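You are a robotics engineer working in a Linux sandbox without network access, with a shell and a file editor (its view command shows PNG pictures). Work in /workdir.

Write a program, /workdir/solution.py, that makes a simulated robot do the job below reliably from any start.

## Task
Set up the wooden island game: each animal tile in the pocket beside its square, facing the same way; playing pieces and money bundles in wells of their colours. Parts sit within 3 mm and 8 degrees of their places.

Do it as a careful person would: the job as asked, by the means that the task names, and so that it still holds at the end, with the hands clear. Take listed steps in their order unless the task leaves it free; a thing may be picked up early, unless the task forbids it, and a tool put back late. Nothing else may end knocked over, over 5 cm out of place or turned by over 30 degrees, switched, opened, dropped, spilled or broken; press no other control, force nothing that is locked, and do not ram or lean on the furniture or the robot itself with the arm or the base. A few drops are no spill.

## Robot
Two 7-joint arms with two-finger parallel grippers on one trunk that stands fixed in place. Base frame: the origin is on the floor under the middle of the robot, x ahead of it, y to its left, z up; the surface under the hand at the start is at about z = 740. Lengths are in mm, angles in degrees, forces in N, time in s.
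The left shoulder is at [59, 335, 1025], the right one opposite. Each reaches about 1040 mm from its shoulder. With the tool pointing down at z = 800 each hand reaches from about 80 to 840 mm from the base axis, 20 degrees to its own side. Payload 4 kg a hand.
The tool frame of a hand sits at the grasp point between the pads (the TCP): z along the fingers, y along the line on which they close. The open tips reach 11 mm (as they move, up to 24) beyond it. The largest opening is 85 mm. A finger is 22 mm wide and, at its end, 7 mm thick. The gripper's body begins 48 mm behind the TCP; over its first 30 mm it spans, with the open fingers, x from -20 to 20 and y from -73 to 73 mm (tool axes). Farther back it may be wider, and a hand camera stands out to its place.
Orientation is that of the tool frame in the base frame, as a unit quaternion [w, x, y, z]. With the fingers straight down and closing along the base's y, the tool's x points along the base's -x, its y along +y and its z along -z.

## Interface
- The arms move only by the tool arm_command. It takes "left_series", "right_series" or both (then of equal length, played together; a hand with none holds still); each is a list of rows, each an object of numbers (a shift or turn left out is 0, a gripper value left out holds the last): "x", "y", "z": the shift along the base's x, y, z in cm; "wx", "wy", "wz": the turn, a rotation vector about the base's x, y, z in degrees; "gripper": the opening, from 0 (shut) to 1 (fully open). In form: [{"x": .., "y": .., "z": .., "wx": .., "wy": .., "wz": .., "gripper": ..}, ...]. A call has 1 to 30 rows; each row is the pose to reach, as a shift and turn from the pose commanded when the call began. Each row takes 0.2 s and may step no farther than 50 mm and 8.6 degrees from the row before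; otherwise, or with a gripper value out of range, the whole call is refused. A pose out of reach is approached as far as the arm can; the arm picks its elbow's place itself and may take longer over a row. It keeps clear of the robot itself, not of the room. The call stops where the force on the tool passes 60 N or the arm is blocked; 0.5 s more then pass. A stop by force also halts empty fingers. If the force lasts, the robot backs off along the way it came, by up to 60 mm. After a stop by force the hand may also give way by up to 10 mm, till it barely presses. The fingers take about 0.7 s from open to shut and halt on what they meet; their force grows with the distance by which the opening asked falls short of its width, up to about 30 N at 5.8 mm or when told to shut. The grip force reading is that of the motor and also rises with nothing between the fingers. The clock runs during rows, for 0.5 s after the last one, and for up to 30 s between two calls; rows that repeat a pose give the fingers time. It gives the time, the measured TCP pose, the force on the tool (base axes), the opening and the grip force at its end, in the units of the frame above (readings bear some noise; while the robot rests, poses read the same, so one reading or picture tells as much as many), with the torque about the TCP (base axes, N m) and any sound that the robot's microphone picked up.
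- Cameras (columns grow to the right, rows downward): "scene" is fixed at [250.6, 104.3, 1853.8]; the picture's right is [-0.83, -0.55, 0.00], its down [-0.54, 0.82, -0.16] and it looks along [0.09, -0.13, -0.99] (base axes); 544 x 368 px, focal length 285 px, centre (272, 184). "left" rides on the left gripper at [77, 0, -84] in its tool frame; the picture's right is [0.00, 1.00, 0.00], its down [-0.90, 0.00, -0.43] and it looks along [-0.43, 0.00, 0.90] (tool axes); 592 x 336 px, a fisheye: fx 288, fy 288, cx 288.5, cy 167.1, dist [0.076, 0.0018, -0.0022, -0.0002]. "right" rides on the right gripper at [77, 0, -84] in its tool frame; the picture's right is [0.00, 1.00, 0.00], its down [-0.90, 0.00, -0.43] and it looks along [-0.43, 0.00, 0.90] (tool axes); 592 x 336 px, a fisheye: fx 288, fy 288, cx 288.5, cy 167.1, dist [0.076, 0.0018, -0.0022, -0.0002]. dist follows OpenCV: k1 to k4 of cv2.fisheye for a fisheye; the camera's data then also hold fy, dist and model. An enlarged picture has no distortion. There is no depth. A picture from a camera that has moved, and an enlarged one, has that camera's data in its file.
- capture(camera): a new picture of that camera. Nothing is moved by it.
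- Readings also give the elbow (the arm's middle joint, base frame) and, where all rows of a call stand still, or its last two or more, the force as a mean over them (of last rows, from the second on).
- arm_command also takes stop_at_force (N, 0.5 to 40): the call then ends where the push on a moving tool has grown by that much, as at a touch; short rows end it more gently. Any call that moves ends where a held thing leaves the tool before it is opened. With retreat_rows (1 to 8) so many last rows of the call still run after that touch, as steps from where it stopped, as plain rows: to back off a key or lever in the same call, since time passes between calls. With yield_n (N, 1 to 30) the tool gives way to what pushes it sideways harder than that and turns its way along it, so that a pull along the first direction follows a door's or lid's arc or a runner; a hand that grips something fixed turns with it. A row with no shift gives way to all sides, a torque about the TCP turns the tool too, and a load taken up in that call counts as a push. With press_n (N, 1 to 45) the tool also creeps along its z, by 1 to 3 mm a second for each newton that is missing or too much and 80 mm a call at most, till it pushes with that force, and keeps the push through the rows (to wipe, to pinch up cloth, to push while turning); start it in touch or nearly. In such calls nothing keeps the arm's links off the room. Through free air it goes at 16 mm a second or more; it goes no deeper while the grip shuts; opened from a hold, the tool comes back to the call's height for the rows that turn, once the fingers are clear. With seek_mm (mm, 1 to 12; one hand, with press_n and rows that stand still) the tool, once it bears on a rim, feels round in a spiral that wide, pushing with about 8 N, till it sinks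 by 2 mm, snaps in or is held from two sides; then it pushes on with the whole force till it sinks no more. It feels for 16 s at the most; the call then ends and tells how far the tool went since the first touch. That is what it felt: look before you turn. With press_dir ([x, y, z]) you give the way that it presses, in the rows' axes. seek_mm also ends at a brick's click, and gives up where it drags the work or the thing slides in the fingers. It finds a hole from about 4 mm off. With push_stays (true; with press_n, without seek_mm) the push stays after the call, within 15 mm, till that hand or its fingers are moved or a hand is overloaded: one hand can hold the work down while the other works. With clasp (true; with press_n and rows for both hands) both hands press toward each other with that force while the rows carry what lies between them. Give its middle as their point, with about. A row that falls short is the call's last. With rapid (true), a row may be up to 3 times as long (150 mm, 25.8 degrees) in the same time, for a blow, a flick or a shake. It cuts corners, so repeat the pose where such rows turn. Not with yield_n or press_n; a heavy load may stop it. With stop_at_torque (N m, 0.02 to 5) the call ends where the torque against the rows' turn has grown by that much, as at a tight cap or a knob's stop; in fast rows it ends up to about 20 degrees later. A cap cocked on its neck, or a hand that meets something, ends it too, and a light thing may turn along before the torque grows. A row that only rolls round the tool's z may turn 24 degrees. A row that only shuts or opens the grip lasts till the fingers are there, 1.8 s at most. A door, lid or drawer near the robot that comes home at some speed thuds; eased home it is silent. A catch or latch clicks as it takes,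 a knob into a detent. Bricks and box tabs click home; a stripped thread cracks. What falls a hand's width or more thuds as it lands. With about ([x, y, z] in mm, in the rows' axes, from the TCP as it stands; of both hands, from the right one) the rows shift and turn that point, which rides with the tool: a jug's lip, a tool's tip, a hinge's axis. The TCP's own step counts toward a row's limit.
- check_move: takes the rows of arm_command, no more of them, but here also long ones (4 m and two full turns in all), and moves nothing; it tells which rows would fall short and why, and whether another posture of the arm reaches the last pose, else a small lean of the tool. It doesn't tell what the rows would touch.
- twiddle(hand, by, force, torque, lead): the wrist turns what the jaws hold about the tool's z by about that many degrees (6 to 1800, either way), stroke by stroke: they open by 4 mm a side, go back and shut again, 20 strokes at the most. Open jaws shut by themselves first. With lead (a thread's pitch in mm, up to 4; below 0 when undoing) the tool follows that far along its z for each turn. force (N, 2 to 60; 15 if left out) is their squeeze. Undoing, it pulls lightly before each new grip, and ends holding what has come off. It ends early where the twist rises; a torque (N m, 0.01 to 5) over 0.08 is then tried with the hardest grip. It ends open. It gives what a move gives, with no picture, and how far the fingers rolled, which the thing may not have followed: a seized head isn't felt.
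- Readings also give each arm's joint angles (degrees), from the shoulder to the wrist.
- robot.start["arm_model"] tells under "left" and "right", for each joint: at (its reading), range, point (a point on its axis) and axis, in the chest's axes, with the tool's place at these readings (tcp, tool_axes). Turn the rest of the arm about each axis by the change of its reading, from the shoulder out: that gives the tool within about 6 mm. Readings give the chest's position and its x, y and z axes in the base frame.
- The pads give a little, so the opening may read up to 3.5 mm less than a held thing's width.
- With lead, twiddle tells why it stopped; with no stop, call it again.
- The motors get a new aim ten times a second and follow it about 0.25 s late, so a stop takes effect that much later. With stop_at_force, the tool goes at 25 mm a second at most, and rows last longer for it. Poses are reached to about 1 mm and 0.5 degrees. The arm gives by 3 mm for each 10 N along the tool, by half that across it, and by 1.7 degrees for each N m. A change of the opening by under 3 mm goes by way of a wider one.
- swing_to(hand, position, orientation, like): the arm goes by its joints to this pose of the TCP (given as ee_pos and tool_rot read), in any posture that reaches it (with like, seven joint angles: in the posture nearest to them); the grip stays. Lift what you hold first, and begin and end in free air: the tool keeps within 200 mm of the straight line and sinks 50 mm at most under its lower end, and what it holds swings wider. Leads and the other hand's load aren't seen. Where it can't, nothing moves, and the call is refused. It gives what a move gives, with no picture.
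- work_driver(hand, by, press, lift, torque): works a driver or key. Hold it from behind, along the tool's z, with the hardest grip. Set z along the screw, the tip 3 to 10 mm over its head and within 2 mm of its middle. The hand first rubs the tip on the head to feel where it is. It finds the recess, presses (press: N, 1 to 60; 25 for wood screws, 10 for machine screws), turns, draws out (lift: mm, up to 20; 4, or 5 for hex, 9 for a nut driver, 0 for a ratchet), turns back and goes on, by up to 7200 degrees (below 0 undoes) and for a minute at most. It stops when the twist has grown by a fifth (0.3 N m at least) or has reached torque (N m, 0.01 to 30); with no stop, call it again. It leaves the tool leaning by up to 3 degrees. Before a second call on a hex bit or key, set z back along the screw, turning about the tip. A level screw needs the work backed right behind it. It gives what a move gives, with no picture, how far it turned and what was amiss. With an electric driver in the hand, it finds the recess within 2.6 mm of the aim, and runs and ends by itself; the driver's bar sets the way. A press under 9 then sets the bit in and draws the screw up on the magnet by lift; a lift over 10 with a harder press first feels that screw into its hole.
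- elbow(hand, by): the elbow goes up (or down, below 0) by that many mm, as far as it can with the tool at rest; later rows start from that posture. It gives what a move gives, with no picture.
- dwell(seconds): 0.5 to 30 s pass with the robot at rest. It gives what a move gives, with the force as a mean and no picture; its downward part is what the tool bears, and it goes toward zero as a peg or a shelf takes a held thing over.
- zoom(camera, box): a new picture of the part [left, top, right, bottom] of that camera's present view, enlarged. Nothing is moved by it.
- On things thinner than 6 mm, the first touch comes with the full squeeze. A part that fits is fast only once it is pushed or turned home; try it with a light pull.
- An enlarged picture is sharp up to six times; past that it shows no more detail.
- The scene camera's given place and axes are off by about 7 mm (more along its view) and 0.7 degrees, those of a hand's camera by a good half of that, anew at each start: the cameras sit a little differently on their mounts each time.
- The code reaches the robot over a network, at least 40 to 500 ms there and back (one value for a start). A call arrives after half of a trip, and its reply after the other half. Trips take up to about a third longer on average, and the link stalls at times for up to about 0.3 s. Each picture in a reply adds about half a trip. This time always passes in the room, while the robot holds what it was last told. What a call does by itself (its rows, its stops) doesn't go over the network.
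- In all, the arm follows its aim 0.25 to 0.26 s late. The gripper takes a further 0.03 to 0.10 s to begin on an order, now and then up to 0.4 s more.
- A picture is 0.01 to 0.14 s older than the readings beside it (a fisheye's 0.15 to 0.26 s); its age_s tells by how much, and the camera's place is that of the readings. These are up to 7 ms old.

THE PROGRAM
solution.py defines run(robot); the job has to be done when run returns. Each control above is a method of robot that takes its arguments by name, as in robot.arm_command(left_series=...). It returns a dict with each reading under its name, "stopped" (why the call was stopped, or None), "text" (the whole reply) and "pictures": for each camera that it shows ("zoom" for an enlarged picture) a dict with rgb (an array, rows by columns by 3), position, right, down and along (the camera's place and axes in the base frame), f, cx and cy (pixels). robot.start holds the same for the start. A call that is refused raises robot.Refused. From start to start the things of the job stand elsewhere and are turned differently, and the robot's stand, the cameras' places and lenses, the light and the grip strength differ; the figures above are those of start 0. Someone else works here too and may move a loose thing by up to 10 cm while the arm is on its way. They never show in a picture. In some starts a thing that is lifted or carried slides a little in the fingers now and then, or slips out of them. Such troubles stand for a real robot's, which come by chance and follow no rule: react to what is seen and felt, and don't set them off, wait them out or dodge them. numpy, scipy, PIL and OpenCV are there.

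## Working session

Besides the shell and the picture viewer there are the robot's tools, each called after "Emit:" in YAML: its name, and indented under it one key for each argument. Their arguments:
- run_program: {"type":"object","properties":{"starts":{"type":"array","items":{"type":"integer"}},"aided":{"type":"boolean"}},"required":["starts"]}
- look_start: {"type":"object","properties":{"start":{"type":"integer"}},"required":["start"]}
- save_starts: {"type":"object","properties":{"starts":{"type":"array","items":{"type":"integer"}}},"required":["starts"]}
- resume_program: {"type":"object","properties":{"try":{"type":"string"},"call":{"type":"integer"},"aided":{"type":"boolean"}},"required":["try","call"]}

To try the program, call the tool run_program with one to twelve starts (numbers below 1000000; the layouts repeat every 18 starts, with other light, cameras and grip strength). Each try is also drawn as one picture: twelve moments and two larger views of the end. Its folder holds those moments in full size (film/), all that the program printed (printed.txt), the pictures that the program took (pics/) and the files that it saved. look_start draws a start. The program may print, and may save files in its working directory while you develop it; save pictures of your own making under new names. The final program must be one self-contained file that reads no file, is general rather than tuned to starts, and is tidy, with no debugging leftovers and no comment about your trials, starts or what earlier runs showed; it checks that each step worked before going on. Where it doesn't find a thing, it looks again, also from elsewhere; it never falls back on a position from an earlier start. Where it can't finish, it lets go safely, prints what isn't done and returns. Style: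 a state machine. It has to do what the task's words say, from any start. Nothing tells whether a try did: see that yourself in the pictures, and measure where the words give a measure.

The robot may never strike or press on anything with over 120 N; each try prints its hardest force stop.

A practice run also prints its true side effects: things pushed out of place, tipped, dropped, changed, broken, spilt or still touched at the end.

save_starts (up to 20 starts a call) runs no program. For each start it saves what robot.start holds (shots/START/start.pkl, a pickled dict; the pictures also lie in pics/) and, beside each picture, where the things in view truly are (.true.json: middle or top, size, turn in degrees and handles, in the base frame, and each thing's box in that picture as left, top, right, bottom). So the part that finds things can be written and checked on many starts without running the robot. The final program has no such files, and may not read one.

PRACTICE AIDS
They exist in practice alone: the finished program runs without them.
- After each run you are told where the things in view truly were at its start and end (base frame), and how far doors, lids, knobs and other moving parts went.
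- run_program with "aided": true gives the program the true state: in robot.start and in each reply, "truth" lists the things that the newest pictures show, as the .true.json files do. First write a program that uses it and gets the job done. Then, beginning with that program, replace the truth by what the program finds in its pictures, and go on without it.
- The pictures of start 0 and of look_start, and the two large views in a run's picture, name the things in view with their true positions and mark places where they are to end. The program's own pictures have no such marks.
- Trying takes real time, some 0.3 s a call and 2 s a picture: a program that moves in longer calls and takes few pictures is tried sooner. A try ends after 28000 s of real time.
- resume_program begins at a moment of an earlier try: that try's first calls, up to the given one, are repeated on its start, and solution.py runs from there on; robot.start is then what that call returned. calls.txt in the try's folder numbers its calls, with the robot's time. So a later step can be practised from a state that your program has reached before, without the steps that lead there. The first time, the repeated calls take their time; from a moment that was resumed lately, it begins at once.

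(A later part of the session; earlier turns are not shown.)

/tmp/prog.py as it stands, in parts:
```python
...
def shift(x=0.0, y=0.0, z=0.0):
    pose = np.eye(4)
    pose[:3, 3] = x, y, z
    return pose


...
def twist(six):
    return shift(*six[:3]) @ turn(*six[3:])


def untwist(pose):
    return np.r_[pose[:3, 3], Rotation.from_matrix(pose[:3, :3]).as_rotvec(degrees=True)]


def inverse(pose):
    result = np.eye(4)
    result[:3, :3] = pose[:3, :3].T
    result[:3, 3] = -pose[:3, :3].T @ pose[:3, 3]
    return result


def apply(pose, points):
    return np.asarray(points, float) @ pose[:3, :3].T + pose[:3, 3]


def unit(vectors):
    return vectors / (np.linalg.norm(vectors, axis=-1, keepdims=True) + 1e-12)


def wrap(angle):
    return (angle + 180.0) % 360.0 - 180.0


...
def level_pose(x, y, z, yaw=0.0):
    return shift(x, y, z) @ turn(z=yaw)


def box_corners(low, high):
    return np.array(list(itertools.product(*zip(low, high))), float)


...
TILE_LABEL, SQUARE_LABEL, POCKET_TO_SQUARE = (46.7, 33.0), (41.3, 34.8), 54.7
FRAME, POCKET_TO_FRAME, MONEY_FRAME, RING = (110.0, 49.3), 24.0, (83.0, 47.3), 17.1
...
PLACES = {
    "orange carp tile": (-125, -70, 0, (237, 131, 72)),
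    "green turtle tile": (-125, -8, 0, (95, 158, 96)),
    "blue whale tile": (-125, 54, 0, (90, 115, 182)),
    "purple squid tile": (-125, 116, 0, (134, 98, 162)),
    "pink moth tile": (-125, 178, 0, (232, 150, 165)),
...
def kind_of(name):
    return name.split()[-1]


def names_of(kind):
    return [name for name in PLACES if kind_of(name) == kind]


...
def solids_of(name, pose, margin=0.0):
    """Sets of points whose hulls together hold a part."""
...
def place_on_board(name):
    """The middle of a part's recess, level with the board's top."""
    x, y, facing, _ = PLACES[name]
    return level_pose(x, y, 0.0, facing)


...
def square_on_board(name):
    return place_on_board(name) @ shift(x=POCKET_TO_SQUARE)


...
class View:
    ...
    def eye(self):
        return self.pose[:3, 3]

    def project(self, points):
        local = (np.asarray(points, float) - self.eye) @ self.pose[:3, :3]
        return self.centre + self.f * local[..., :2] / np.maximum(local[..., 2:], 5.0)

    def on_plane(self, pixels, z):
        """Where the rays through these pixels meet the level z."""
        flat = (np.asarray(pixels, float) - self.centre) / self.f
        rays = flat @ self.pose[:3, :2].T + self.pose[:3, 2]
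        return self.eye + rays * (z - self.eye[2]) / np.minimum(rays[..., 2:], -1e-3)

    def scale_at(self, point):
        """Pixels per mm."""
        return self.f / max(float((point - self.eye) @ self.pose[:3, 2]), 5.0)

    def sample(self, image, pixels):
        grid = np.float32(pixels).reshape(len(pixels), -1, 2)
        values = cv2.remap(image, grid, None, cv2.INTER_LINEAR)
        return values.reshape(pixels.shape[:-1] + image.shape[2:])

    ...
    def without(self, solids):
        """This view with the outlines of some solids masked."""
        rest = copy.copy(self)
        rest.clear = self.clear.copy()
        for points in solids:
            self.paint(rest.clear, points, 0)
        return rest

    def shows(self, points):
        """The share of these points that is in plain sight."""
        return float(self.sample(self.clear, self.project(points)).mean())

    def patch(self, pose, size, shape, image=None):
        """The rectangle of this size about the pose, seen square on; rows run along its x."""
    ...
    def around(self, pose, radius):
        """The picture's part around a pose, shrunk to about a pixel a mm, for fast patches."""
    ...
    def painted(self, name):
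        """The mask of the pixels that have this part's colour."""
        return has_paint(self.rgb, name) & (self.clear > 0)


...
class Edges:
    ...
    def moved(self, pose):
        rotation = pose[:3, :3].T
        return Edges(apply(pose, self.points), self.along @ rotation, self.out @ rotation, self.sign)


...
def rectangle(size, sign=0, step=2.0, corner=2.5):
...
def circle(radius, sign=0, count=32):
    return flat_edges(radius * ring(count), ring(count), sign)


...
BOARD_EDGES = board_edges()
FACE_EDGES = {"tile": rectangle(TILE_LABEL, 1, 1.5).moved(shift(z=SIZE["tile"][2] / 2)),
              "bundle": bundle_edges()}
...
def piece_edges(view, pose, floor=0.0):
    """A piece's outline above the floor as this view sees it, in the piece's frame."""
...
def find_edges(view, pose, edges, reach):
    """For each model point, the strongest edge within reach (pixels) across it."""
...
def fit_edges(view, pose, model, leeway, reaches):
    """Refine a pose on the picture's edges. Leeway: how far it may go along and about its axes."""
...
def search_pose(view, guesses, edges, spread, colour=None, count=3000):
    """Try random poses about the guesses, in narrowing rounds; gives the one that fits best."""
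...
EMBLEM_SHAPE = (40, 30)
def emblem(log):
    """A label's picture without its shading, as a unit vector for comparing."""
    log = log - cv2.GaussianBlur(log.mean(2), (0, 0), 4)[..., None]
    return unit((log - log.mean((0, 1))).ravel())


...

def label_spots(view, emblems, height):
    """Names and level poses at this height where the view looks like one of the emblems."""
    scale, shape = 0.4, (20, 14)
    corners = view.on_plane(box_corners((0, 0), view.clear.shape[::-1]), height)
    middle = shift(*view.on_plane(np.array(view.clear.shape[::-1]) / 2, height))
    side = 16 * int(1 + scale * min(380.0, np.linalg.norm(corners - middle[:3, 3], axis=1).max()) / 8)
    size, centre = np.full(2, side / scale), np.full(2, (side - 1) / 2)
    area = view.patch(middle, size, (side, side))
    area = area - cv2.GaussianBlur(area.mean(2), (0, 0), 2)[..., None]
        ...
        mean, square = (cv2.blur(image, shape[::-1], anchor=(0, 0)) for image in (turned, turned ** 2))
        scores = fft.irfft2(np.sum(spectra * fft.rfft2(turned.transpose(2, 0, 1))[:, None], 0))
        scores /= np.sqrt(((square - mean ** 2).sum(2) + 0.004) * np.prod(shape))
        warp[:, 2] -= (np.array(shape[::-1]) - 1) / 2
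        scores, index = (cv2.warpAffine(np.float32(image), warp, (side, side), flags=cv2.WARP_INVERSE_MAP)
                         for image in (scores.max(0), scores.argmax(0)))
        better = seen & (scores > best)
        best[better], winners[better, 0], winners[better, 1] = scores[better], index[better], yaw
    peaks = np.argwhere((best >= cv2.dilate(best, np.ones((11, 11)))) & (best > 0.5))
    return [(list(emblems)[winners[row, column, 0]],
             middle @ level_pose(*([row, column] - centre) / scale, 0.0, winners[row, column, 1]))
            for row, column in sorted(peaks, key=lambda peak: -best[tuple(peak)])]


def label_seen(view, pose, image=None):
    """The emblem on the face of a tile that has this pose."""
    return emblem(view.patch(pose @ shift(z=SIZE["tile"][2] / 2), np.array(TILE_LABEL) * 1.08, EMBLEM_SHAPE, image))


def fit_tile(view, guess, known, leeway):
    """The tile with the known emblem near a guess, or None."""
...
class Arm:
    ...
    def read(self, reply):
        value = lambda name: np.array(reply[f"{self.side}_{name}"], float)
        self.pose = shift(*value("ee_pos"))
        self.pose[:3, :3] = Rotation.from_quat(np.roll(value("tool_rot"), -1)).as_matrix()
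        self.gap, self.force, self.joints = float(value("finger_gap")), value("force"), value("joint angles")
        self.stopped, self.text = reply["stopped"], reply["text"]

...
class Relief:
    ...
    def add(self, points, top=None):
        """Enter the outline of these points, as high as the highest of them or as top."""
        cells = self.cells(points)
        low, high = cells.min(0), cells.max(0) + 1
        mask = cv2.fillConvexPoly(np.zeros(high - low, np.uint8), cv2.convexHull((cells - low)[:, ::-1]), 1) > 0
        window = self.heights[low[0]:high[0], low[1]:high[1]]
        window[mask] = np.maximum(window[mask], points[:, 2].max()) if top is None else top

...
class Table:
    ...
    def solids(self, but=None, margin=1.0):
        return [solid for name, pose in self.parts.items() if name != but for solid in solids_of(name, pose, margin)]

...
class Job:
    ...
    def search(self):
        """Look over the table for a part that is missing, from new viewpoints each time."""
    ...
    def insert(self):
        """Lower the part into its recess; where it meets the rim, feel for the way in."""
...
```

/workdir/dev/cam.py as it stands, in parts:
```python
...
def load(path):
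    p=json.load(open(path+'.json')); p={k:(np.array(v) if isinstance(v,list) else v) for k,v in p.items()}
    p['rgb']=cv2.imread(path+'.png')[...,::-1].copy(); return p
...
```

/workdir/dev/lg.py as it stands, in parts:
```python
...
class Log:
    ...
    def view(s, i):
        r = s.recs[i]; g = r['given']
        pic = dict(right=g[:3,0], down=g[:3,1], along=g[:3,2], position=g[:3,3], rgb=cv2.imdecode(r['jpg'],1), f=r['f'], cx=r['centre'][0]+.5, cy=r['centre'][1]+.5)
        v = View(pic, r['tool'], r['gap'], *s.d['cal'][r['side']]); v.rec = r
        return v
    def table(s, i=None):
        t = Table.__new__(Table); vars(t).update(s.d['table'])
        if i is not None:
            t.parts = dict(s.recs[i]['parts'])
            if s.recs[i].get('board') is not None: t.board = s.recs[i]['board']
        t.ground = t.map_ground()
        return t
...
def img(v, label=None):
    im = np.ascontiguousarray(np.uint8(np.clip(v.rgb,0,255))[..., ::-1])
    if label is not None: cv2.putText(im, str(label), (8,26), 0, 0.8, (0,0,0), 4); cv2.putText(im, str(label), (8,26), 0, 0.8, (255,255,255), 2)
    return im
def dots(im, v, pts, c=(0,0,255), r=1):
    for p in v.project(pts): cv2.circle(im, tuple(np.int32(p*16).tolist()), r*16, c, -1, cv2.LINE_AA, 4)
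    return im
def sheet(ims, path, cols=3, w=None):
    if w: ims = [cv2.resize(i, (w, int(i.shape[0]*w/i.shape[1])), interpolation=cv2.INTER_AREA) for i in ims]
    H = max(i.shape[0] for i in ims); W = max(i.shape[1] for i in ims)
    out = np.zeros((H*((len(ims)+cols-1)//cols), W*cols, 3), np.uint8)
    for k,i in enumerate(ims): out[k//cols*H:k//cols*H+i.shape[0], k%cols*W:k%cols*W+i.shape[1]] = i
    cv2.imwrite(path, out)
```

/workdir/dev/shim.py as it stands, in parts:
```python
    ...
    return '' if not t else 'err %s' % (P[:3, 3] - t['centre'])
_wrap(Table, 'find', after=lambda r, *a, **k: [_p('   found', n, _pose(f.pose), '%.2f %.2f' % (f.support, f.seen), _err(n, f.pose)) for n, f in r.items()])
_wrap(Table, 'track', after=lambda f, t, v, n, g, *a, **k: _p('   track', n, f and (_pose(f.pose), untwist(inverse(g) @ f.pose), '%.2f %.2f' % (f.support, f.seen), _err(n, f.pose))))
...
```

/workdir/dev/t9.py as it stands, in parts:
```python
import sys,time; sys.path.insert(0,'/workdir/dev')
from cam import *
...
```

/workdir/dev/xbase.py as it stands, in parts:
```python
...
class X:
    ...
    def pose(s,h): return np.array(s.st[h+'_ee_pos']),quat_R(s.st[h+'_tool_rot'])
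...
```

View /workdir/pics/s1.png

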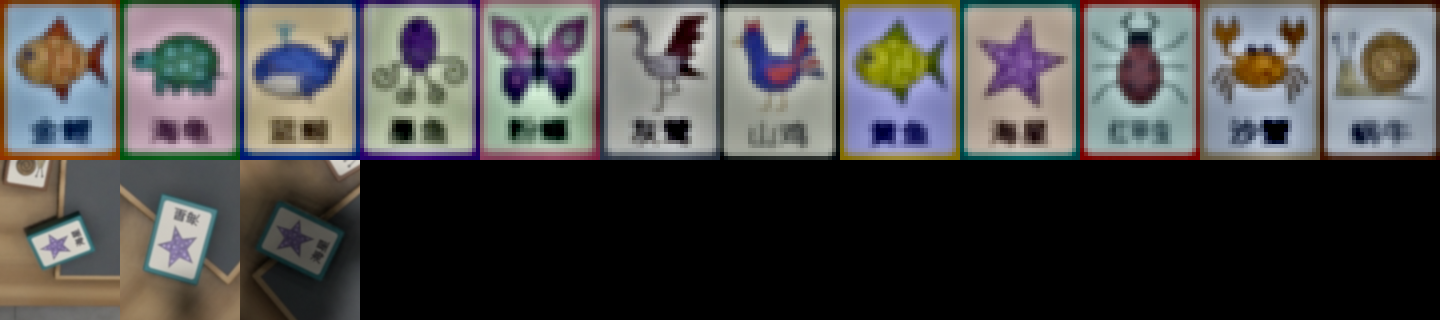

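```bash
cd /workdir; cat > /tmp/a.py <<'EOF'
sys_path=__import__('sys').path.insert(0,'/workdir/dev')
from lg import *
import inspect
L=Log(9); T=L.table()
s=inspect.getsource(label_spots).replace("    peaks = np.argwhere","    return best,winners,middle,centre,scale\n    peaks = np.argwhere")
exec(s.replace('def label_spots','def ls2'))
names=list(T.emblems)
res={}
for i in list(range(0,44)):
    v=L.view(i); tr=L.recs[20]['truth']
    best,w,m,c0,sc=ls2(v,T.emblems,T.level+19)
    for n in names:
        c=np.array(tr[n]['centre'],float)+[0,0,6.5]
        if v.shows(c+box_corners((-27,-27,0),(27,27,.1)))>0.99:
            q=v.on_plane(v.project(c),T.level+19); r=np.int32(np.round((q-m[:3,3])[:2]*sc+c0))
            win=best[r[0]-2:r[0]+3,r[1]-2:r[1]+3]
            if win.size==0: continue
            k=np.unravel_index(win.argmax(),win.shape); ww=w[r[0]-2+k[0],r[1]-2+k[1]]
            res.setdefault(n,[]).append('%.2f%s'%(win.max(),'' if names[ww[0]]==n and abs(wrap(ww[1]-tr[n]['yaw']-90))<20 else '*'))
for n in names: print(n,' '.join(res[n]))
EOF
python3 /tmp/a.py
```

```text
orange carp tile 0.63* 0.65* 0.69* 0.60* 0.59* 0.66*
green turtle tile 0.53 0.57 0.53 0.54 0.60 0.52 0.53
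blue whale tile 0.50 0.59 0.59 0.52
purple squid tile 0.59 0.57 0.54 0.58 0.56 0.56
pink moth tile 0.71 0.76 0.73 0.73
grey heron tile 0.54 0.54 0.51 0.49
black hen tile 0.68 0.64 0.65 0.70
yellow fish tile 0.57 0.76 0.74 0.72 0.64 0.74 0.63 0.67
teal starfish tile 0.48 0.48 0.50
red beetle tile 0.75 0.74 0.72 0.72 0.71
beige crab tile 0.60 0.69 0.61 0.65 0.62 0.66
brown snail tile 0.69 0.71 0.65 0.70
```

```bash
cd /workdir; cat > /tmp/a.py <<'EOF'
sys_path=__import__('sys').path.insert(0,'/workdir/dev')
from lg import *
import inspect
L=Log(9); T=L.table()
V=[L.view(i) for i in range(44)]
outline = rectangle(np.add(SQUARE_LABEL, 4), step=6).points
raw={}
for name in names_of('tile'):
    sq=T.board@square_on_board(name)
    seen=[v.patch(sq,np.array(SQUARE_LABEL)*1.08,EMBLEM_SHAPE) for v in V[:14] if v.shows(apply(sq,outline))>0.999]
    raw[name]=np.median([s-s.mean((0,1)) for s in seen],0)
names=list(raw)
ims=[cv2.resize(np.uint8(np.clip(np.exp(raw[n])*130,0,255))[::-1,::-1,::-1].copy(),None,fx=4,fy=4,interpolation=cv2.INTER_NEAREST) for n in names]
tr=L.recs[20]['truth']
for n in names:
    c=np.array(tr[n]['centre'],float)+[0,0,6.5]
    for v in V[::-1]:
        if v.shows(c+box_corners((-27,-27,0),(27,27,.1)))>0.99:
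            f=fit_tile(v,level_pose(*tr[n]['centre'],tr[n]['yaw']+90),T.emblems[n],(9,9,9,15,15,15))
            if not f: continue
            p=v.patch(f.pose@shift(z=6.5),np.array(TILE_LABEL)*1.08,EMBLEM_SHAPE); p-=p.mean((0,1))
            ims.append(cv2.resize(np.uint8(np.clip(np.exp(p)*130,0,255))[::-1,::-1,::-1].copy(),None,fx=4,fy=4,interpolation=cv2.INTER_NEAREST)); print(n,'%.2f %.2f'%(unit(p.ravel())@unit(raw[n].ravel()), emblem(p)@T.emblems[n]));break
sheet(ims,'pics/s1.png',12)
pickle.dump(raw,open('/tmp/raw.pkl','wb'))
EOF
python3 /tmp/a.py
```

```text
orange carp tile 0.65 0.94
green turtle tile 0.98 0.98
blue whale tile 0.97 0.98
purple squid tile 0.89 0.96
pink moth tile 0.80 0.94
grey heron tile 0.97 0.97
black hen tile 0.94 0.95
yellow fish tile 0.99 0.99
teal starfish tile 0.98 0.99
red beetle tile 0.99 0.99
beige crab tile 0.99 0.99
brown snail tile 0.98 0.97
```

View /workdir/pics/s1.png

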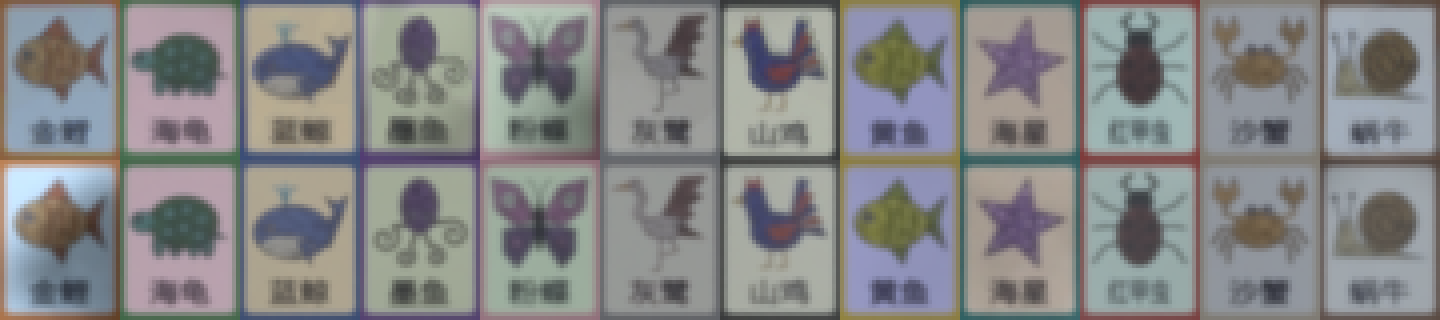

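```bash
cd /workdir; cat > /tmp/a.py <<'EOF'
sys_path=__import__('sys').path.insert(0,'/workdir/dev')
from lg import *
import time
L=Log(9); T=L.table(); raw=pickle.load(open('/tmp/raw.pkl','rb')); names=list(raw)
V=[L.view(i) for i in range(0,44,2)]
def ls2(view, height, prep, tprep):
    scale, shape = 0.4, (20, 14)
    corners = view.on_plane(box_corners((0, 0), view.clear.shape[::-1]), height)
    middle = shift(*view.on_plane(np.array(view.clear.shape[::-1]) / 2, height))
    side = 16 * int(1 + scale * min(380.0, np.linalg.norm(corners - middle[:3, 3], axis=1).max()) / 8)
    size, centre = np.full(2, side / scale), np.full(2, (side - 1) / 2)
    area = prep(view.patch(middle, size, (side, side)))
    seen = cv2.erode(view.patch(middle, size, (side, side), view.clear), np.ones((7, 7))) > 0.99
    ts=[tprep(cv2.resize(raw[n], shape[::-1], interpolation=cv2.INTER_AREA),n) for n in names]
    shape=ts[0].shape[:2]
    templates = unit(np.array([(t-t.mean((0,1))).ravel() for t in ts])).reshape(-1, *shape, 3)
    spectra = np.conj(fft.rfft2(templates.transpose(3, 0, 1, 2), (side, side)))
    best, winners = np.zeros((side, side), np.float32), np.zeros((side, side, 2), int)
    for yaw in range(0, 360, 15):
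        warp = cv2.getRotationMatrix2D(centre, -yaw, 1)
        turned = cv2.warpAffine(area, warp, (side, side))
        mean, square = (cv2.blur(image, shape[::-1], anchor=(0, 0)) for image in (turned, turned ** 2))
        scores = fft.irfft2(np.sum(spectra * fft.rfft2(turned.transpose(2, 0, 1))[:, None], 0))
        scores /= np.sqrt(((square - mean ** 2).sum(2) + 0.004) * np.prod(shape))
        warp[:, 2] -= (np.array(shape[::-1]) - 1) / 2
        scores, index = (cv2.warpAffine(np.float32(image), warp, (side, side), flags=cv2.WARP_INVERSE_MAP)
                         for image in (scores.max(0), scores.argmax(0)))
        better = seen & (scores > best)
        best[better], winners[better, 0], winners[better, 1] = scores[better], index[better], yaw
    return best,winners,middle,centre,scale
G=lambda a,s: cv2.GaussianBlur(a,(0,0),s)
def wt(a,k=7): return a-G(cv2.dilate(a.mean(2),np.ones((k,k))),2)[...,None]
def cl(a,k=11): return a-cv2.morphologyEx(a.mean(2),cv2.MORPH_CLOSE,cv2.getStructuringElement(cv2.MORPH_ELLIPSE,(k,k)))[...,None]
def chroma(a,w): return a-(1-w)*a.mean(2,keepdims=True)
variants={
 'raw':(lambda a:a,lambda t,n:t),
 'rawblur':(lambda a:G(a,.5),lambda t,n:G(t,.8)),
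 'inner':(lambda a:G(a,.5),lambda t,n:G(t,.8)[1:-1,1:-1]),
 'innerchroma':(lambda a:chroma(G(a,.5),.6),lambda t,n:chroma(G(t,.8),.6)[1:-1,1:-1]),
 'wt':(lambda a:G(wt(a),.5),lambda t,n:G(wt(t),.8)),
 'wtinner':(lambda a:G(wt(a),.5),lambda t,n:G(wt(t),.8)[1:-1,1:-1]),
}
tr=L.recs[20]['truth']
for k,(a,b) in variants.items():
    sc_=[];false=[];wrong=0
    for v in V:
        best,w,m,c0,sc=ls2(v,T.level+19,a,b)
        rest=best.copy()
        for n in names:
            for j,c in enumerate((np.array(tr[n]['centre'],float)+[0,0,6.5],(T.board@square_on_board(n))[:3,3])):
                q=v.on_plane(v.project(c),T.level+19); r=np.int32(np.round((q-m[:3,3])[:2]*sc+c0))
                cv2.circle(rest,(int(r[1]),int(r[0])),8,0,-1)
                if j==0 and v.shows(c+box_corners((-27,-27,0),(27,27,.1)))>0.99:
                    win=best[r[0]-2:r[0]+3,r[1]-2:r[1]+3]
                    if win.size==0: continue
                    kk=np.unravel_index(win.argmax(),win.shape); ww=w[r[0]-2+kk[0],r[1]-2+kk[1]]
                    sc_.append(win.max()); wrong+= not abs(wrap(ww[1]-tr[n]['yaw']-90))<20
        pk=(rest>=cv2.dilate(rest,np.ones((11,11))))
        false.append([(pk&(rest>t)).sum() for t in (.5,.6,.7)])
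    print(k,np.percentile(sc_,[0,5,20,50,90]),len(sc_),'wrong yaw',wrong,'false',np.mean(false,0),np.max(false,0))
EOF
python3 /tmp/a.py
```

```text
raw [0.63 0.63 0.81 0.86 0.91] 25 wrong yaw 0 false [33.05  7.27  0.82] [70 24  4]
rawblur [0.64 0.67 0.75 0.85 0.91] 25 wrong yaw 0 false [109.36  23.64   6.36] [190  48  23]
inner [0.67 0.71 0.86 0.92 0.96] 25 wrong yaw 0 false [89.86 45.09  7.45] [146  76  25]
innerchroma [0.63 0.68 0.83 0.91 0.94] 25 wrong yaw 0 false [65.82 18.45  3.64] [103  44  15]
wt [0.66 0.77 0.83 0.86 0.92] 25 wrong yaw 0 false [51.59 14.73  1.27] [102  50   4]
wtinner [0.76 0.87 0.89 0.92 0.96] 25 wrong yaw 0 false [78.91 37.91  9.05] [129  95  40]
```

```bash
cd /workdir; cat > /tmp/a.py <<'EOF'
sys_path=__import__('sys').path.insert(0,'/workdir/dev')
from lg import *
L=Log(9); T=L.table()
ims=[]
for i in (50,55):
    v=L.view(i); r=v.rec; n=r['name']; guess=v.tool@r['held']; known=T.emblems[n]; leeway=(9,9,9,15,15,15)
    crop = v.around(guess, 60.0); pose = guess
    for blur in (2.0, 0.8):
        soft = lambda vector: unit(cv2.GaussianBlur(vector.reshape(*EMBLEM_SHAPE, 3), (0, 0), blur).ravel())
        goal, gone = soft(known), untwist(inverse(guess) @ pose)
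        for _ in range(7):
            now = soft(label_seen(crop, pose))
            slopes = np.column_stack([soft(label_seen(crop, pose @ twist(step))) - now for step in 0.4 * np.eye(6)]) / 0.4
            stiffness = 0.003 / np.array(leeway) ** 2
            step = np.linalg.solve(slopes.T @ slopes + np.diag(stiffness), slopes.T @ (goal - now) - stiffness * gone)
            pose, gone = pose @ twist(step), gone + step
        print(blur,gone,now@goal)
    im=img(v); im=np.uint8(np.clip(im*2.0,0,255))
    dots(im,v,apply(guess,FACE_EDGES['tile'].points),(0,255,0)); dots(im,v,apply(pose,FACE_EDGES['tile'].points))
    ims.append(im)
for i in (45,62,65,86):
    v=L.view(i); r=v.rec; t=L.table(i); n=r['name']
    w=v.without(t.solids(n)+solids_of(n,v.tool@r['held'],2.0))
    e=BOARD_EDGES[w.sample(w.clear,w.project(apply(T.board,BOARD_EDGES.points)))>.99]
    pv=shift(*e.points.mean(0)); e=e.moved(inverse(pv))
    f=fit_edges(w,T.board@pv,e,(5,5,.3,.03,.03,2),(2.2,1.2,.6))
    im=img(v,'%d %.2f'%(i,f.support)); im[w.clear<.5]//=2
    dots(im,v,apply(f.pose,e.points),(0,0,255),2); dots(im,v,apply(f.pose,f.matches[0]),(0,255,0),2); ims.append(im)
sheet(ims,'pics/s1.png',3,w=520)
EOF
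python3 /tmp/a.py
```

```text
2.0 [-0.99 -5.66 -6.02 -7.08 -1.55  1.46] 0.8440167
0.8 [-0.5  -4.67 -4.13 -5.79 -0.62  0.7 ] 0.86510915
2.0 [-0.92 -4.27 -5.7  -6.58 -3.02  2.16] 0.83845043
0.8 [-0.56 -3.4  -4.3  -5.25 -0.76  0.58] 0.8623904
```

View /workdir/pics/s1.png

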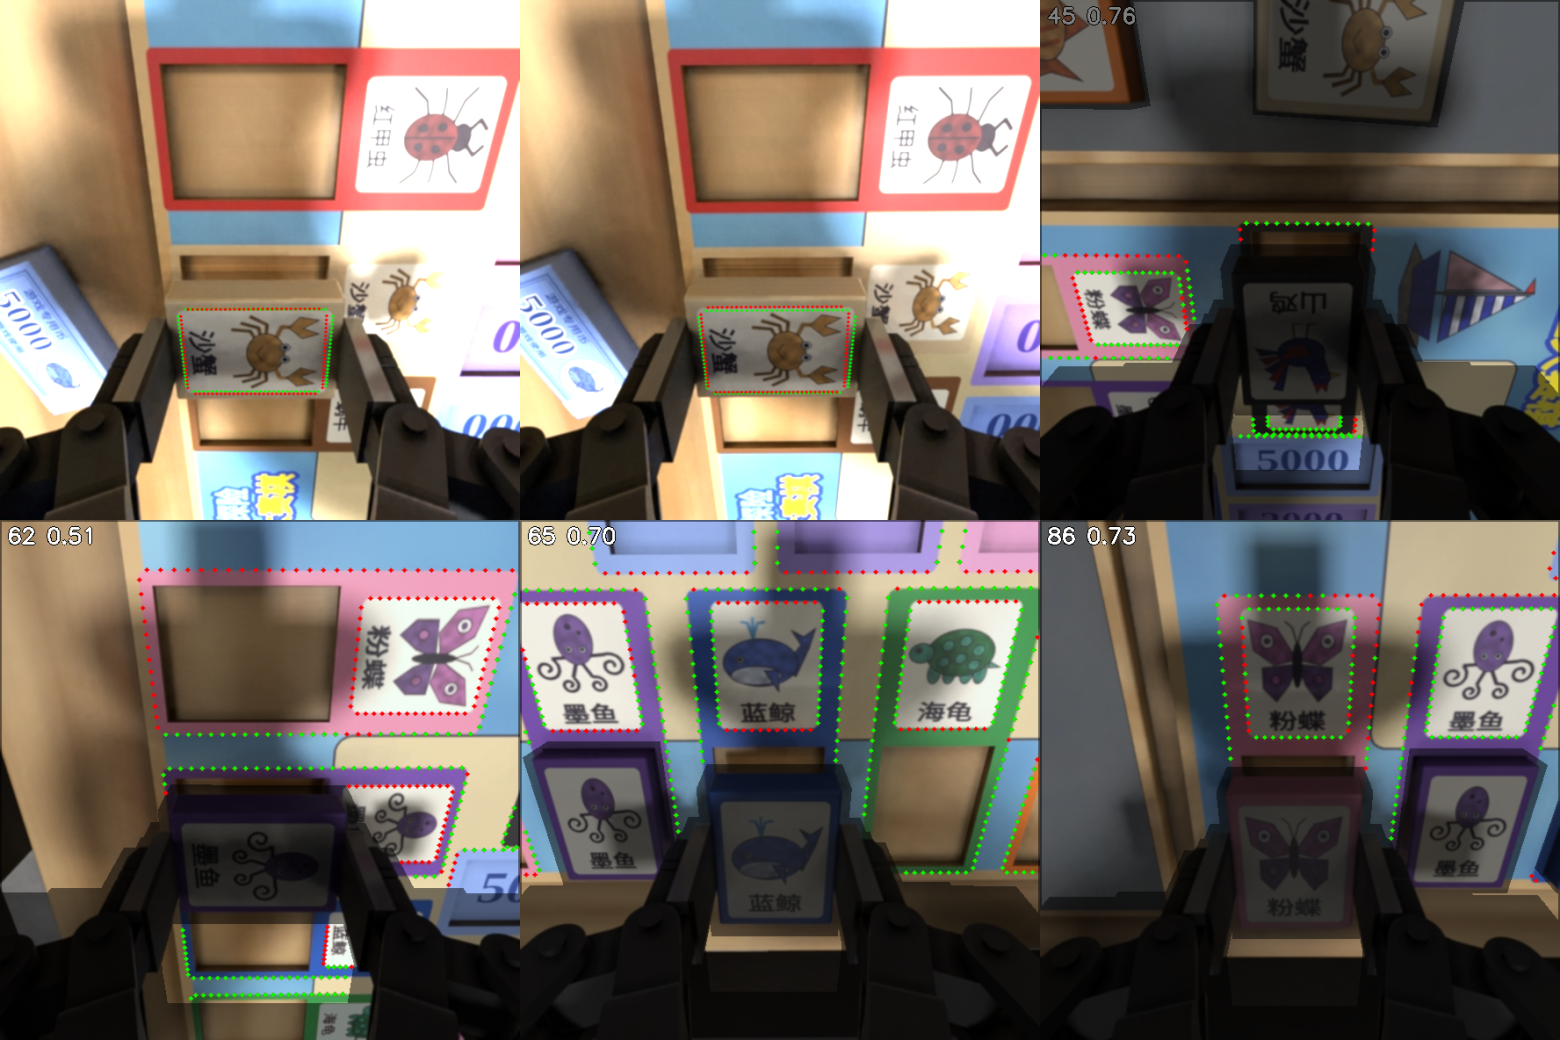

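```bash
cd /workdir; cat > /tmp/a.py <<'EOF'
sys_path=__import__('sys').path.insert(0,'/workdir/dev')
from lg import *
L=Log(9); T=L.table()
groups={}
for name in PLACES:
    place=place_on_board(name); k=kind_of(name)
    if k=='tile':
        groups[name,'label']=(square_on_board(name),rectangle(SQUARE_LABEL,1,3.0))
        groups[name,'frame']=(place@shift(x=POCKET_TO_FRAME),rectangle(FRAME,0,4.0))
        groups[name,'pocket']=(place,rectangle((55.2,41.2),0,3.0))
    elif k=='piece':
        groups[name,'ring']=(place,circle(RING,-1)); groups[name,'pocket']=(place,circle(9.6,0))
    else:
        groups[name,'frame']=(place,rectangle(MONEY_FRAME,0,4.0)); groups[name,'pocket']=(place,rectangle((73.2,37.2),0,3.0))
acc={}; fits=[]
for i in list(range(8,14))+list(range(44,87))+list(range(145,159))+list(range(199,214)):
    v=L.view(i); r=v.rec; t=L.table(i); n=r['name']
    sol=t.solids(n if r['held'] is not None else None,3)+(solids_of(n,v.tool@r['held'],2.0) if r['held'] is not None else [])
    w=v.without(sol) if i>14 else v
    e=BOARD_EDGES[w.sample(w.clear,w.project(apply(T.board,BOARD_EDGES.points)))>.99]
    if len(e.points)<150: continue
    pv=shift(*e.points.mean(0)); e=e.moved(inverse(pv))
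    p0=search_pose(w,[T.board@pv],e,(4,4,0,0,0,1))
    f=fit_edges(w,p0,e,(5,5,3,1,1,2),(2.2,1.2,.6))
    if f.support<.6: continue
    B=f.pose@inverse(pv); fits.append((r['side'],f.support,untwist(inverse(T.board@pv)@f.pose)))
    for (name,g),(pl,ed) in groups.items():
        if g=='pocket' and (name in r['done'] or name==n): continue
        pose=B@pl
        tg,ac,found,vis=find_edges(w,pose,ed,1.0*w.scale_at(pose[:3,3]))
        px=w.project(apply(pose,ed.points)); px2=w.project(apply(pose,ed.points+ed.out))
        res=(tg-np.sum(ac*px,1))/np.sum(ac*(px2-px),1)
        for d,vec in (('+x',(1,0)),('-x',(-1,0)),('+y',(0,1)),('-y',(0,-1))):
            m=found&(ed.out[:,:2]@vec>.8)
            if m.sum()>3: acc.setdefault((name,g),{}).setdefault(d,[]).append(np.median(res[m]))
for g in ('label','frame','ring','pocket'):
    for name in PLACES:
        if (name,g) in acc: print(g,name[:14].ljust(14),' '.join('%s %5.2f(%d)'%(d,np.median(acc[name,g].get(d,[np.nan])),len(acc[name,g].get(d,[]))) for d in ('+x','-x','+y','-y')))
for s in ('left','right'):
    a=np.array([f[2] for f in fits if f[0]==s]); print(s,len(a),np.median(a,0),a.std(0),np.mean([f[1] for f in fits if f[0]==s]))
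EOF
python3 /tmp/a.py
```

```text
label orange carp ti +x  0.45(13) -x -0.40(8) +y  0.08(13) -y -0.07(15)
label green turtle t +x  0.48(14) -x -0.43(13) +y  0.09(17) -y -0.03(15)
label blue whale til +x  0.44(15) -x -0.44(10) +y  0.07(16) -y  0.05(17)
label purple squid t +x  0.39(16) -x -0.01(9) +y  0.15(15) -y -0.11(20)
label pink moth tile +x  0.19(14) -x -0.12(7) +y  0.11(12) -y -0.05(14)
label grey heron til +x  0.47(10) -x -0.50(3) +y -0.16(9) -y  0.16(9)
label black hen tile +x  0.01(11) -x  0.14(5) +y  0.10(9) -y  0.05(8)
label yellow fish ti +x -0.00(8) -x  0.10(4) +y -0.11(5) -y  0.16(10)
label teal starfish  +x  0.03(9) -x  0.05(9) +y  0.05(10) -y  0.16(13)
label red beetle til +x  0.01(21) -x -0.02(17) +y -0.26(19) -y  0.20(24)
label beige crab til +x -0.03(28) -x -0.04(7) +y -0.28(29) -y  0.17(28)
label brown snail ti +x  0.02(18) -x -0.07(17) +y -0.15(24) -y  0.28(24)
frame orange carp ti +x  0.04(13) -x  0.08(5) +y -0.11(15) -y  0.01(15)
frame green turtle t +x  0.01(14) -x  0.06(11) +y -0.13(18) -y  0.03(16)
frame blue whale til +x  0.01(14) -x  0.04(6) +y -0.18(15) -y -0.07(18)
frame purple squid t +x -0.01(14) -x  0.04(2) +y -0.27(13) -y -0.07(17)
frame pink moth tile +x -0.02(14) -x  0.02(2) +y -0.11(12) -y  0.09(15)
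frame grey heron til +x -0.01(11) -x  0.26(4) +y  0.07(10) -y -0.14(9)
frame black hen tile +x -0.05(13) -x  0.01(4) +y -0.17(11) -y -0.01(10)
frame yellow fish ti +x -0.02(8) -x  0.05(2) +y  0.09(5) -y -0.18(11)
frame teal starfish  +x  0.00(9) -x -0.04(5) +y -0.06(10) -y -0.31(13)
frame red beetle til +x  0.02(22) -x  0.02(15) +y -0.01(19) -y -0.32(24)
frame beige crab til +x  0.11(4) -x  0.12(8) +y  0.13(16) -y  0.06(8)
frame brown snail ti +x  0.04(19) -x  0.01(17) +y  0.04(24) -y -0.08(27)
frame green money bu +x  0.02(14) -x  0.18(14) +y -0.03(13) -y -0.05(11)
frame pink money bun +x  0.03(18) -x  0.25(10) +y -0.08(14) -y  0.18(12)
frame purple money b +x -0.02(21) -x  0.19(8) +y  0.01(11) -y  0.01(16)
frame blue money bun +x  0.01(15) -x  0.20(11) +y -0.09(16) -y  0.11(14)
ring blue playing p +x -0.07(2) -x   nan(0) +y -0.04(2) -y  0.04(2)
ring green playing  +x -0.17(7) -x -0.01(3) +y -0.10(4) -y -0.05(3)
ring yellow playing +x  0.01(5) -x -0.04(3) +y  0.00(7) -y -0.00(4)
ring red playing pi +x -0.06(5) -x -0.01(7) +y -0.06(8) -y -0.16(8)
pocket orange carp ti +x  0.08(5) -x -0.32(4) +y  0.18(5) -y -0.13(5)
pocket green turtle t +x  0.10(11) -x -0.28(11) +y  0.16(11) -y -0.09(10)
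pocket blue whale til +x  0.15(7) -x -0.34(6) +y -0.00(5) -y -0.01(7)
pocket purple squid t +x  0.09(4) -x -0.38(3) +y  0.13(2) -y  0.02(6)
pocket pink moth tile +x -0.16(3) -x -0.37(2) +y -0.08(1) -y -0.16(4)
pocket grey heron til +x  0.01(3) -x -0.19(3) +y  0.03(3) -y -0.01(3)
pocket black hen tile +x  0.20(5) -x -0.16(3) +y -0.70(4) -y -0.01(4)
pocket yellow fish ti +x  0.04(4) -x -0.26(2) +y -0.18(2) -y -0.08(3)
pocket teal starfish  +x  0.12(10) -x -0.06(5) +y -0.15(6) -y  0.14(7)
pocket red beetle til +x -0.02(17) -x -0.11(15) +y  0.01(14) -y -0.05(17)
pocket beige crab til +x -0.04(6) -x -0.23(6) +y -0.06(6) -y -0.04(6)
pocket brown snail ti +x -0.15(17) -x -0.64(15) +y -0.03(14) -y  0.03(17)
pocket green playing  +x -0.06(4) -x -0.12(2) +y  0.02(3) -y -0.18(2)
pocket yellow playing +x -0.11(5) -x -0.16(4) +y -0.13(4) -y -0.09(4)
pocket red playing pi +x -0.08(6) -x -0.13(7) +y  0.02(8) -y -0.20(8)
pocket green money bu +x  0.01(11) -x -0.05(14) +y  0.08(14) -y -0.13(11)
pocket pink money bun +x  0.02(17) -x  0.01(10) +y  0.06(11) -y -0.14(10)
pocket purple money b +x -0.02(16) -x -0.01(8) +y -0.12(15) -y  0.02(13)
pocket blue money bun +x -0.01(13) -x -0.01(12) +y -0.08(16) -y -0.03(14)
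left 33 [ 0.29  0.42  0.23 -0.    0.03 -0.18] [1.85 1.73 0.21 0.14 0.17 0.35] 0.7701338699553996
right 17 [ 0.05 -0.41 -0.3  -0.05  0.01  0.13] [1.11 1.19 0.27 0.21 0.18 0.19] 0.8196695280221943
```

```bash
cd /workdir; cat > /tmp/a.py <<'EOF'
import re, numpy as np
np.set_printoptions(precision=2, suppress=True, linewidth=200)
L=open('runs/009_start0/printed.txt').read().split('\n')
A=[];B=[]
for i,l in enumerate(L):
    if 'INSERT' in l:
        blk=L[i+1:i+5]
        s=[x for x in blk if 'swing' in x][0]; r=[x for x in blk if 'rows' in x][0]
        g=lambda x: np.array(re.search(r'off \[([^\]]*)\]',x).group(1).split(),float)
        A.append(g(s));B.append(g(r))
A=np.array(A);B=np.array(B); m=B[:,2]>3
print(m.sum(),(~m).sum())
for k in (m,~m):
    print('swing rms',np.sqrt((A[k]**2).mean(0)),'desc rms',np.sqrt((B[k,:2]**2).mean(0)),'diff',np.sqrt(((B[k]-A[k])[:,:2]**2).mean(0)))
print(np.c_[A[m],B[m]])
print(B[~m,2])
# grip descents
A=[];B=[]
for i,l in enumerate(L):
    if 'GRIP' in l:
        r=[x for x in L[i+1:i+5] if 'rows' in x]; B.append(g(r[1]))
print('grip',np.sqrt((np.array(B)**2).mean(0)))
EOF
python3 /tmp/a.py; grep -m3 -A3 "stop_at_force" runs/009_start0/calls.txt | cut -c1-400; sed -n 158,161p runs/009_start0/calls.txt | cut -c1-300
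```

```text
17 17
swing rms [0.32 0.34 0.35] desc rms [0.46 0.39] diff [0.61 0.51]
swing rms [0.33 0.39 0.28] desc rms [0.39 0.49] diff [0.36 0.67]
[[-0.62  0.1   0.25  0.68  0.8   4.95]
 [ 0.12 -0.55 -0.31 -0.18 -0.55  4.79]
 [-0.3   0.11 -0.46  0.3  -0.09  5.54]
 [ 0.37 -0.01 -0.35  0.87  0.19  5.45]
 [ 0.21 -0.37  0.26 -0.49  0.33  5.86]
 [-0.67  0.15 -0.1   0.23 -0.45  5.8 ]
 [-0.26 -0.57 -0.79  0.04  0.13  5.71]
 [ 0.16 -0.09 -0.19  1.06  0.01  5.41]
 [ 0.13  0.1   0.52  0.03  0.3   5.52]
 [ 0.03  0.52  0.3  -0.37  0.22  3.8 ]
 [ 0.54 -0.16  0.12  0.24  0.24  5.32]
 [-0.2   0.24  0.4   0.5  -0.76  5.3 ]
 [-0.07 -0.14 -0.19  0.03 -0.14  5.11]
 [ 0.29 -0.69 -0.07  0.09 -0.09  5.63]
 [-0.04 -0.25 -0.17  0.36  0.35  4.53]
 [-0.07 -0.35 -0.11 -0.07 -0.45  4.99]
 [-0.33  0.4  -0.49  0.57 -0.3   4.51]]
[1.71 1.35 1.2  1.22 0.95 1.21 1.46 1.41 1.43 1.15 1.02 1.03 1.2  1.63 1.28 1.32 0.81]
grip [1.36 1.51 2.02]
158 460.4 s zoom
159 461.4 s swing_to
160 463.8 s arm_command
161 464.8 s arm_command
```

```bash
cd /workdir; cat > /tmp/a.py <<'EOF'
sys_path=__import__('sys').path.insert(0,'/workdir/dev')
from lg import *
L=Log(9); T=L.table()
ims=[]
for i in (124,145,151,157):
    v=L.view(i); r=v.rec; n=r['name']; g=v.tool@r['held']
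    e=piece_edges(v,g)
    f=fit_edges(v,g,piece_edges,(3,3,3,8,8,0),(2.5,1.5,.8,.5))
    print(i,n,untwist(inverse(g)@f.pose),f.support,f.seen, 'tool frame', untwist(inverse(v.tool)@f.pose@inverse(g)@v.tool), v.gap)
    c=np.int32(v.project(g[:3,3])); 
    im=np.uint8(np.clip(img(v)*1.8,0,255)); im2=im.copy(); im2[v.clear<.5]//=2; im2[v.painted(n)]=(255,0,255)
    K=3
    def crop(im): return cv2.resize(im[c[1]-90:c[1]+90,c[0]-60:c[0]+60],None,fx=K,fy=K,interpolation=cv2.INTER_CUBIC)
    a=crop(im)
    for pts,col in ((apply(g,e.points),(0,255,0)),(apply(f.pose,f.matches[0]),(255,255,0))):
        for p in (v.project(pts)-[c[0]-60,c[1]-90]+.5)*K: cv2.circle(a,tuple(np.int32(p).tolist()),1,col,-1)
    ims+= [a,crop(im2)]
sheet(ims[::2]+ims[1::2],'pics/s1.png',4)
EOF
python3 /tmp/a.py
```

```text
124 red playing piece [-0.84  0.04 -1.54  1.05  0.04 -0.  ] 0.8 0.3629032258064516 tool frame [-0.66  0.53  1.55  0.89 -0.56  0.01] 18.2
145 blue playing piece [ 0.59  0.22  0.26  0.94  1.84 -0.01] 0.925 0.32 tool frame [ 0.7  -0.5  -0.28 -0.1  -2.07  0.01] 17.9
151 green playing piece [ 0.23 -0.13  0.48  1.05 -0.04  0.01] 0.9117647058823529 0.2982456140350877 tool frame [ 0.51 -0.03 -0.4   0.54 -0.9   0.13] 17.8
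157 yellow playing piece [-0.9   0.09 -0.07 -0.22  1.12 -0.  ] 0.8974358974358975 0.312 tool frame [-0.72 -0.13  0.07 -0.23 -1.12  0.01] 17.7
```

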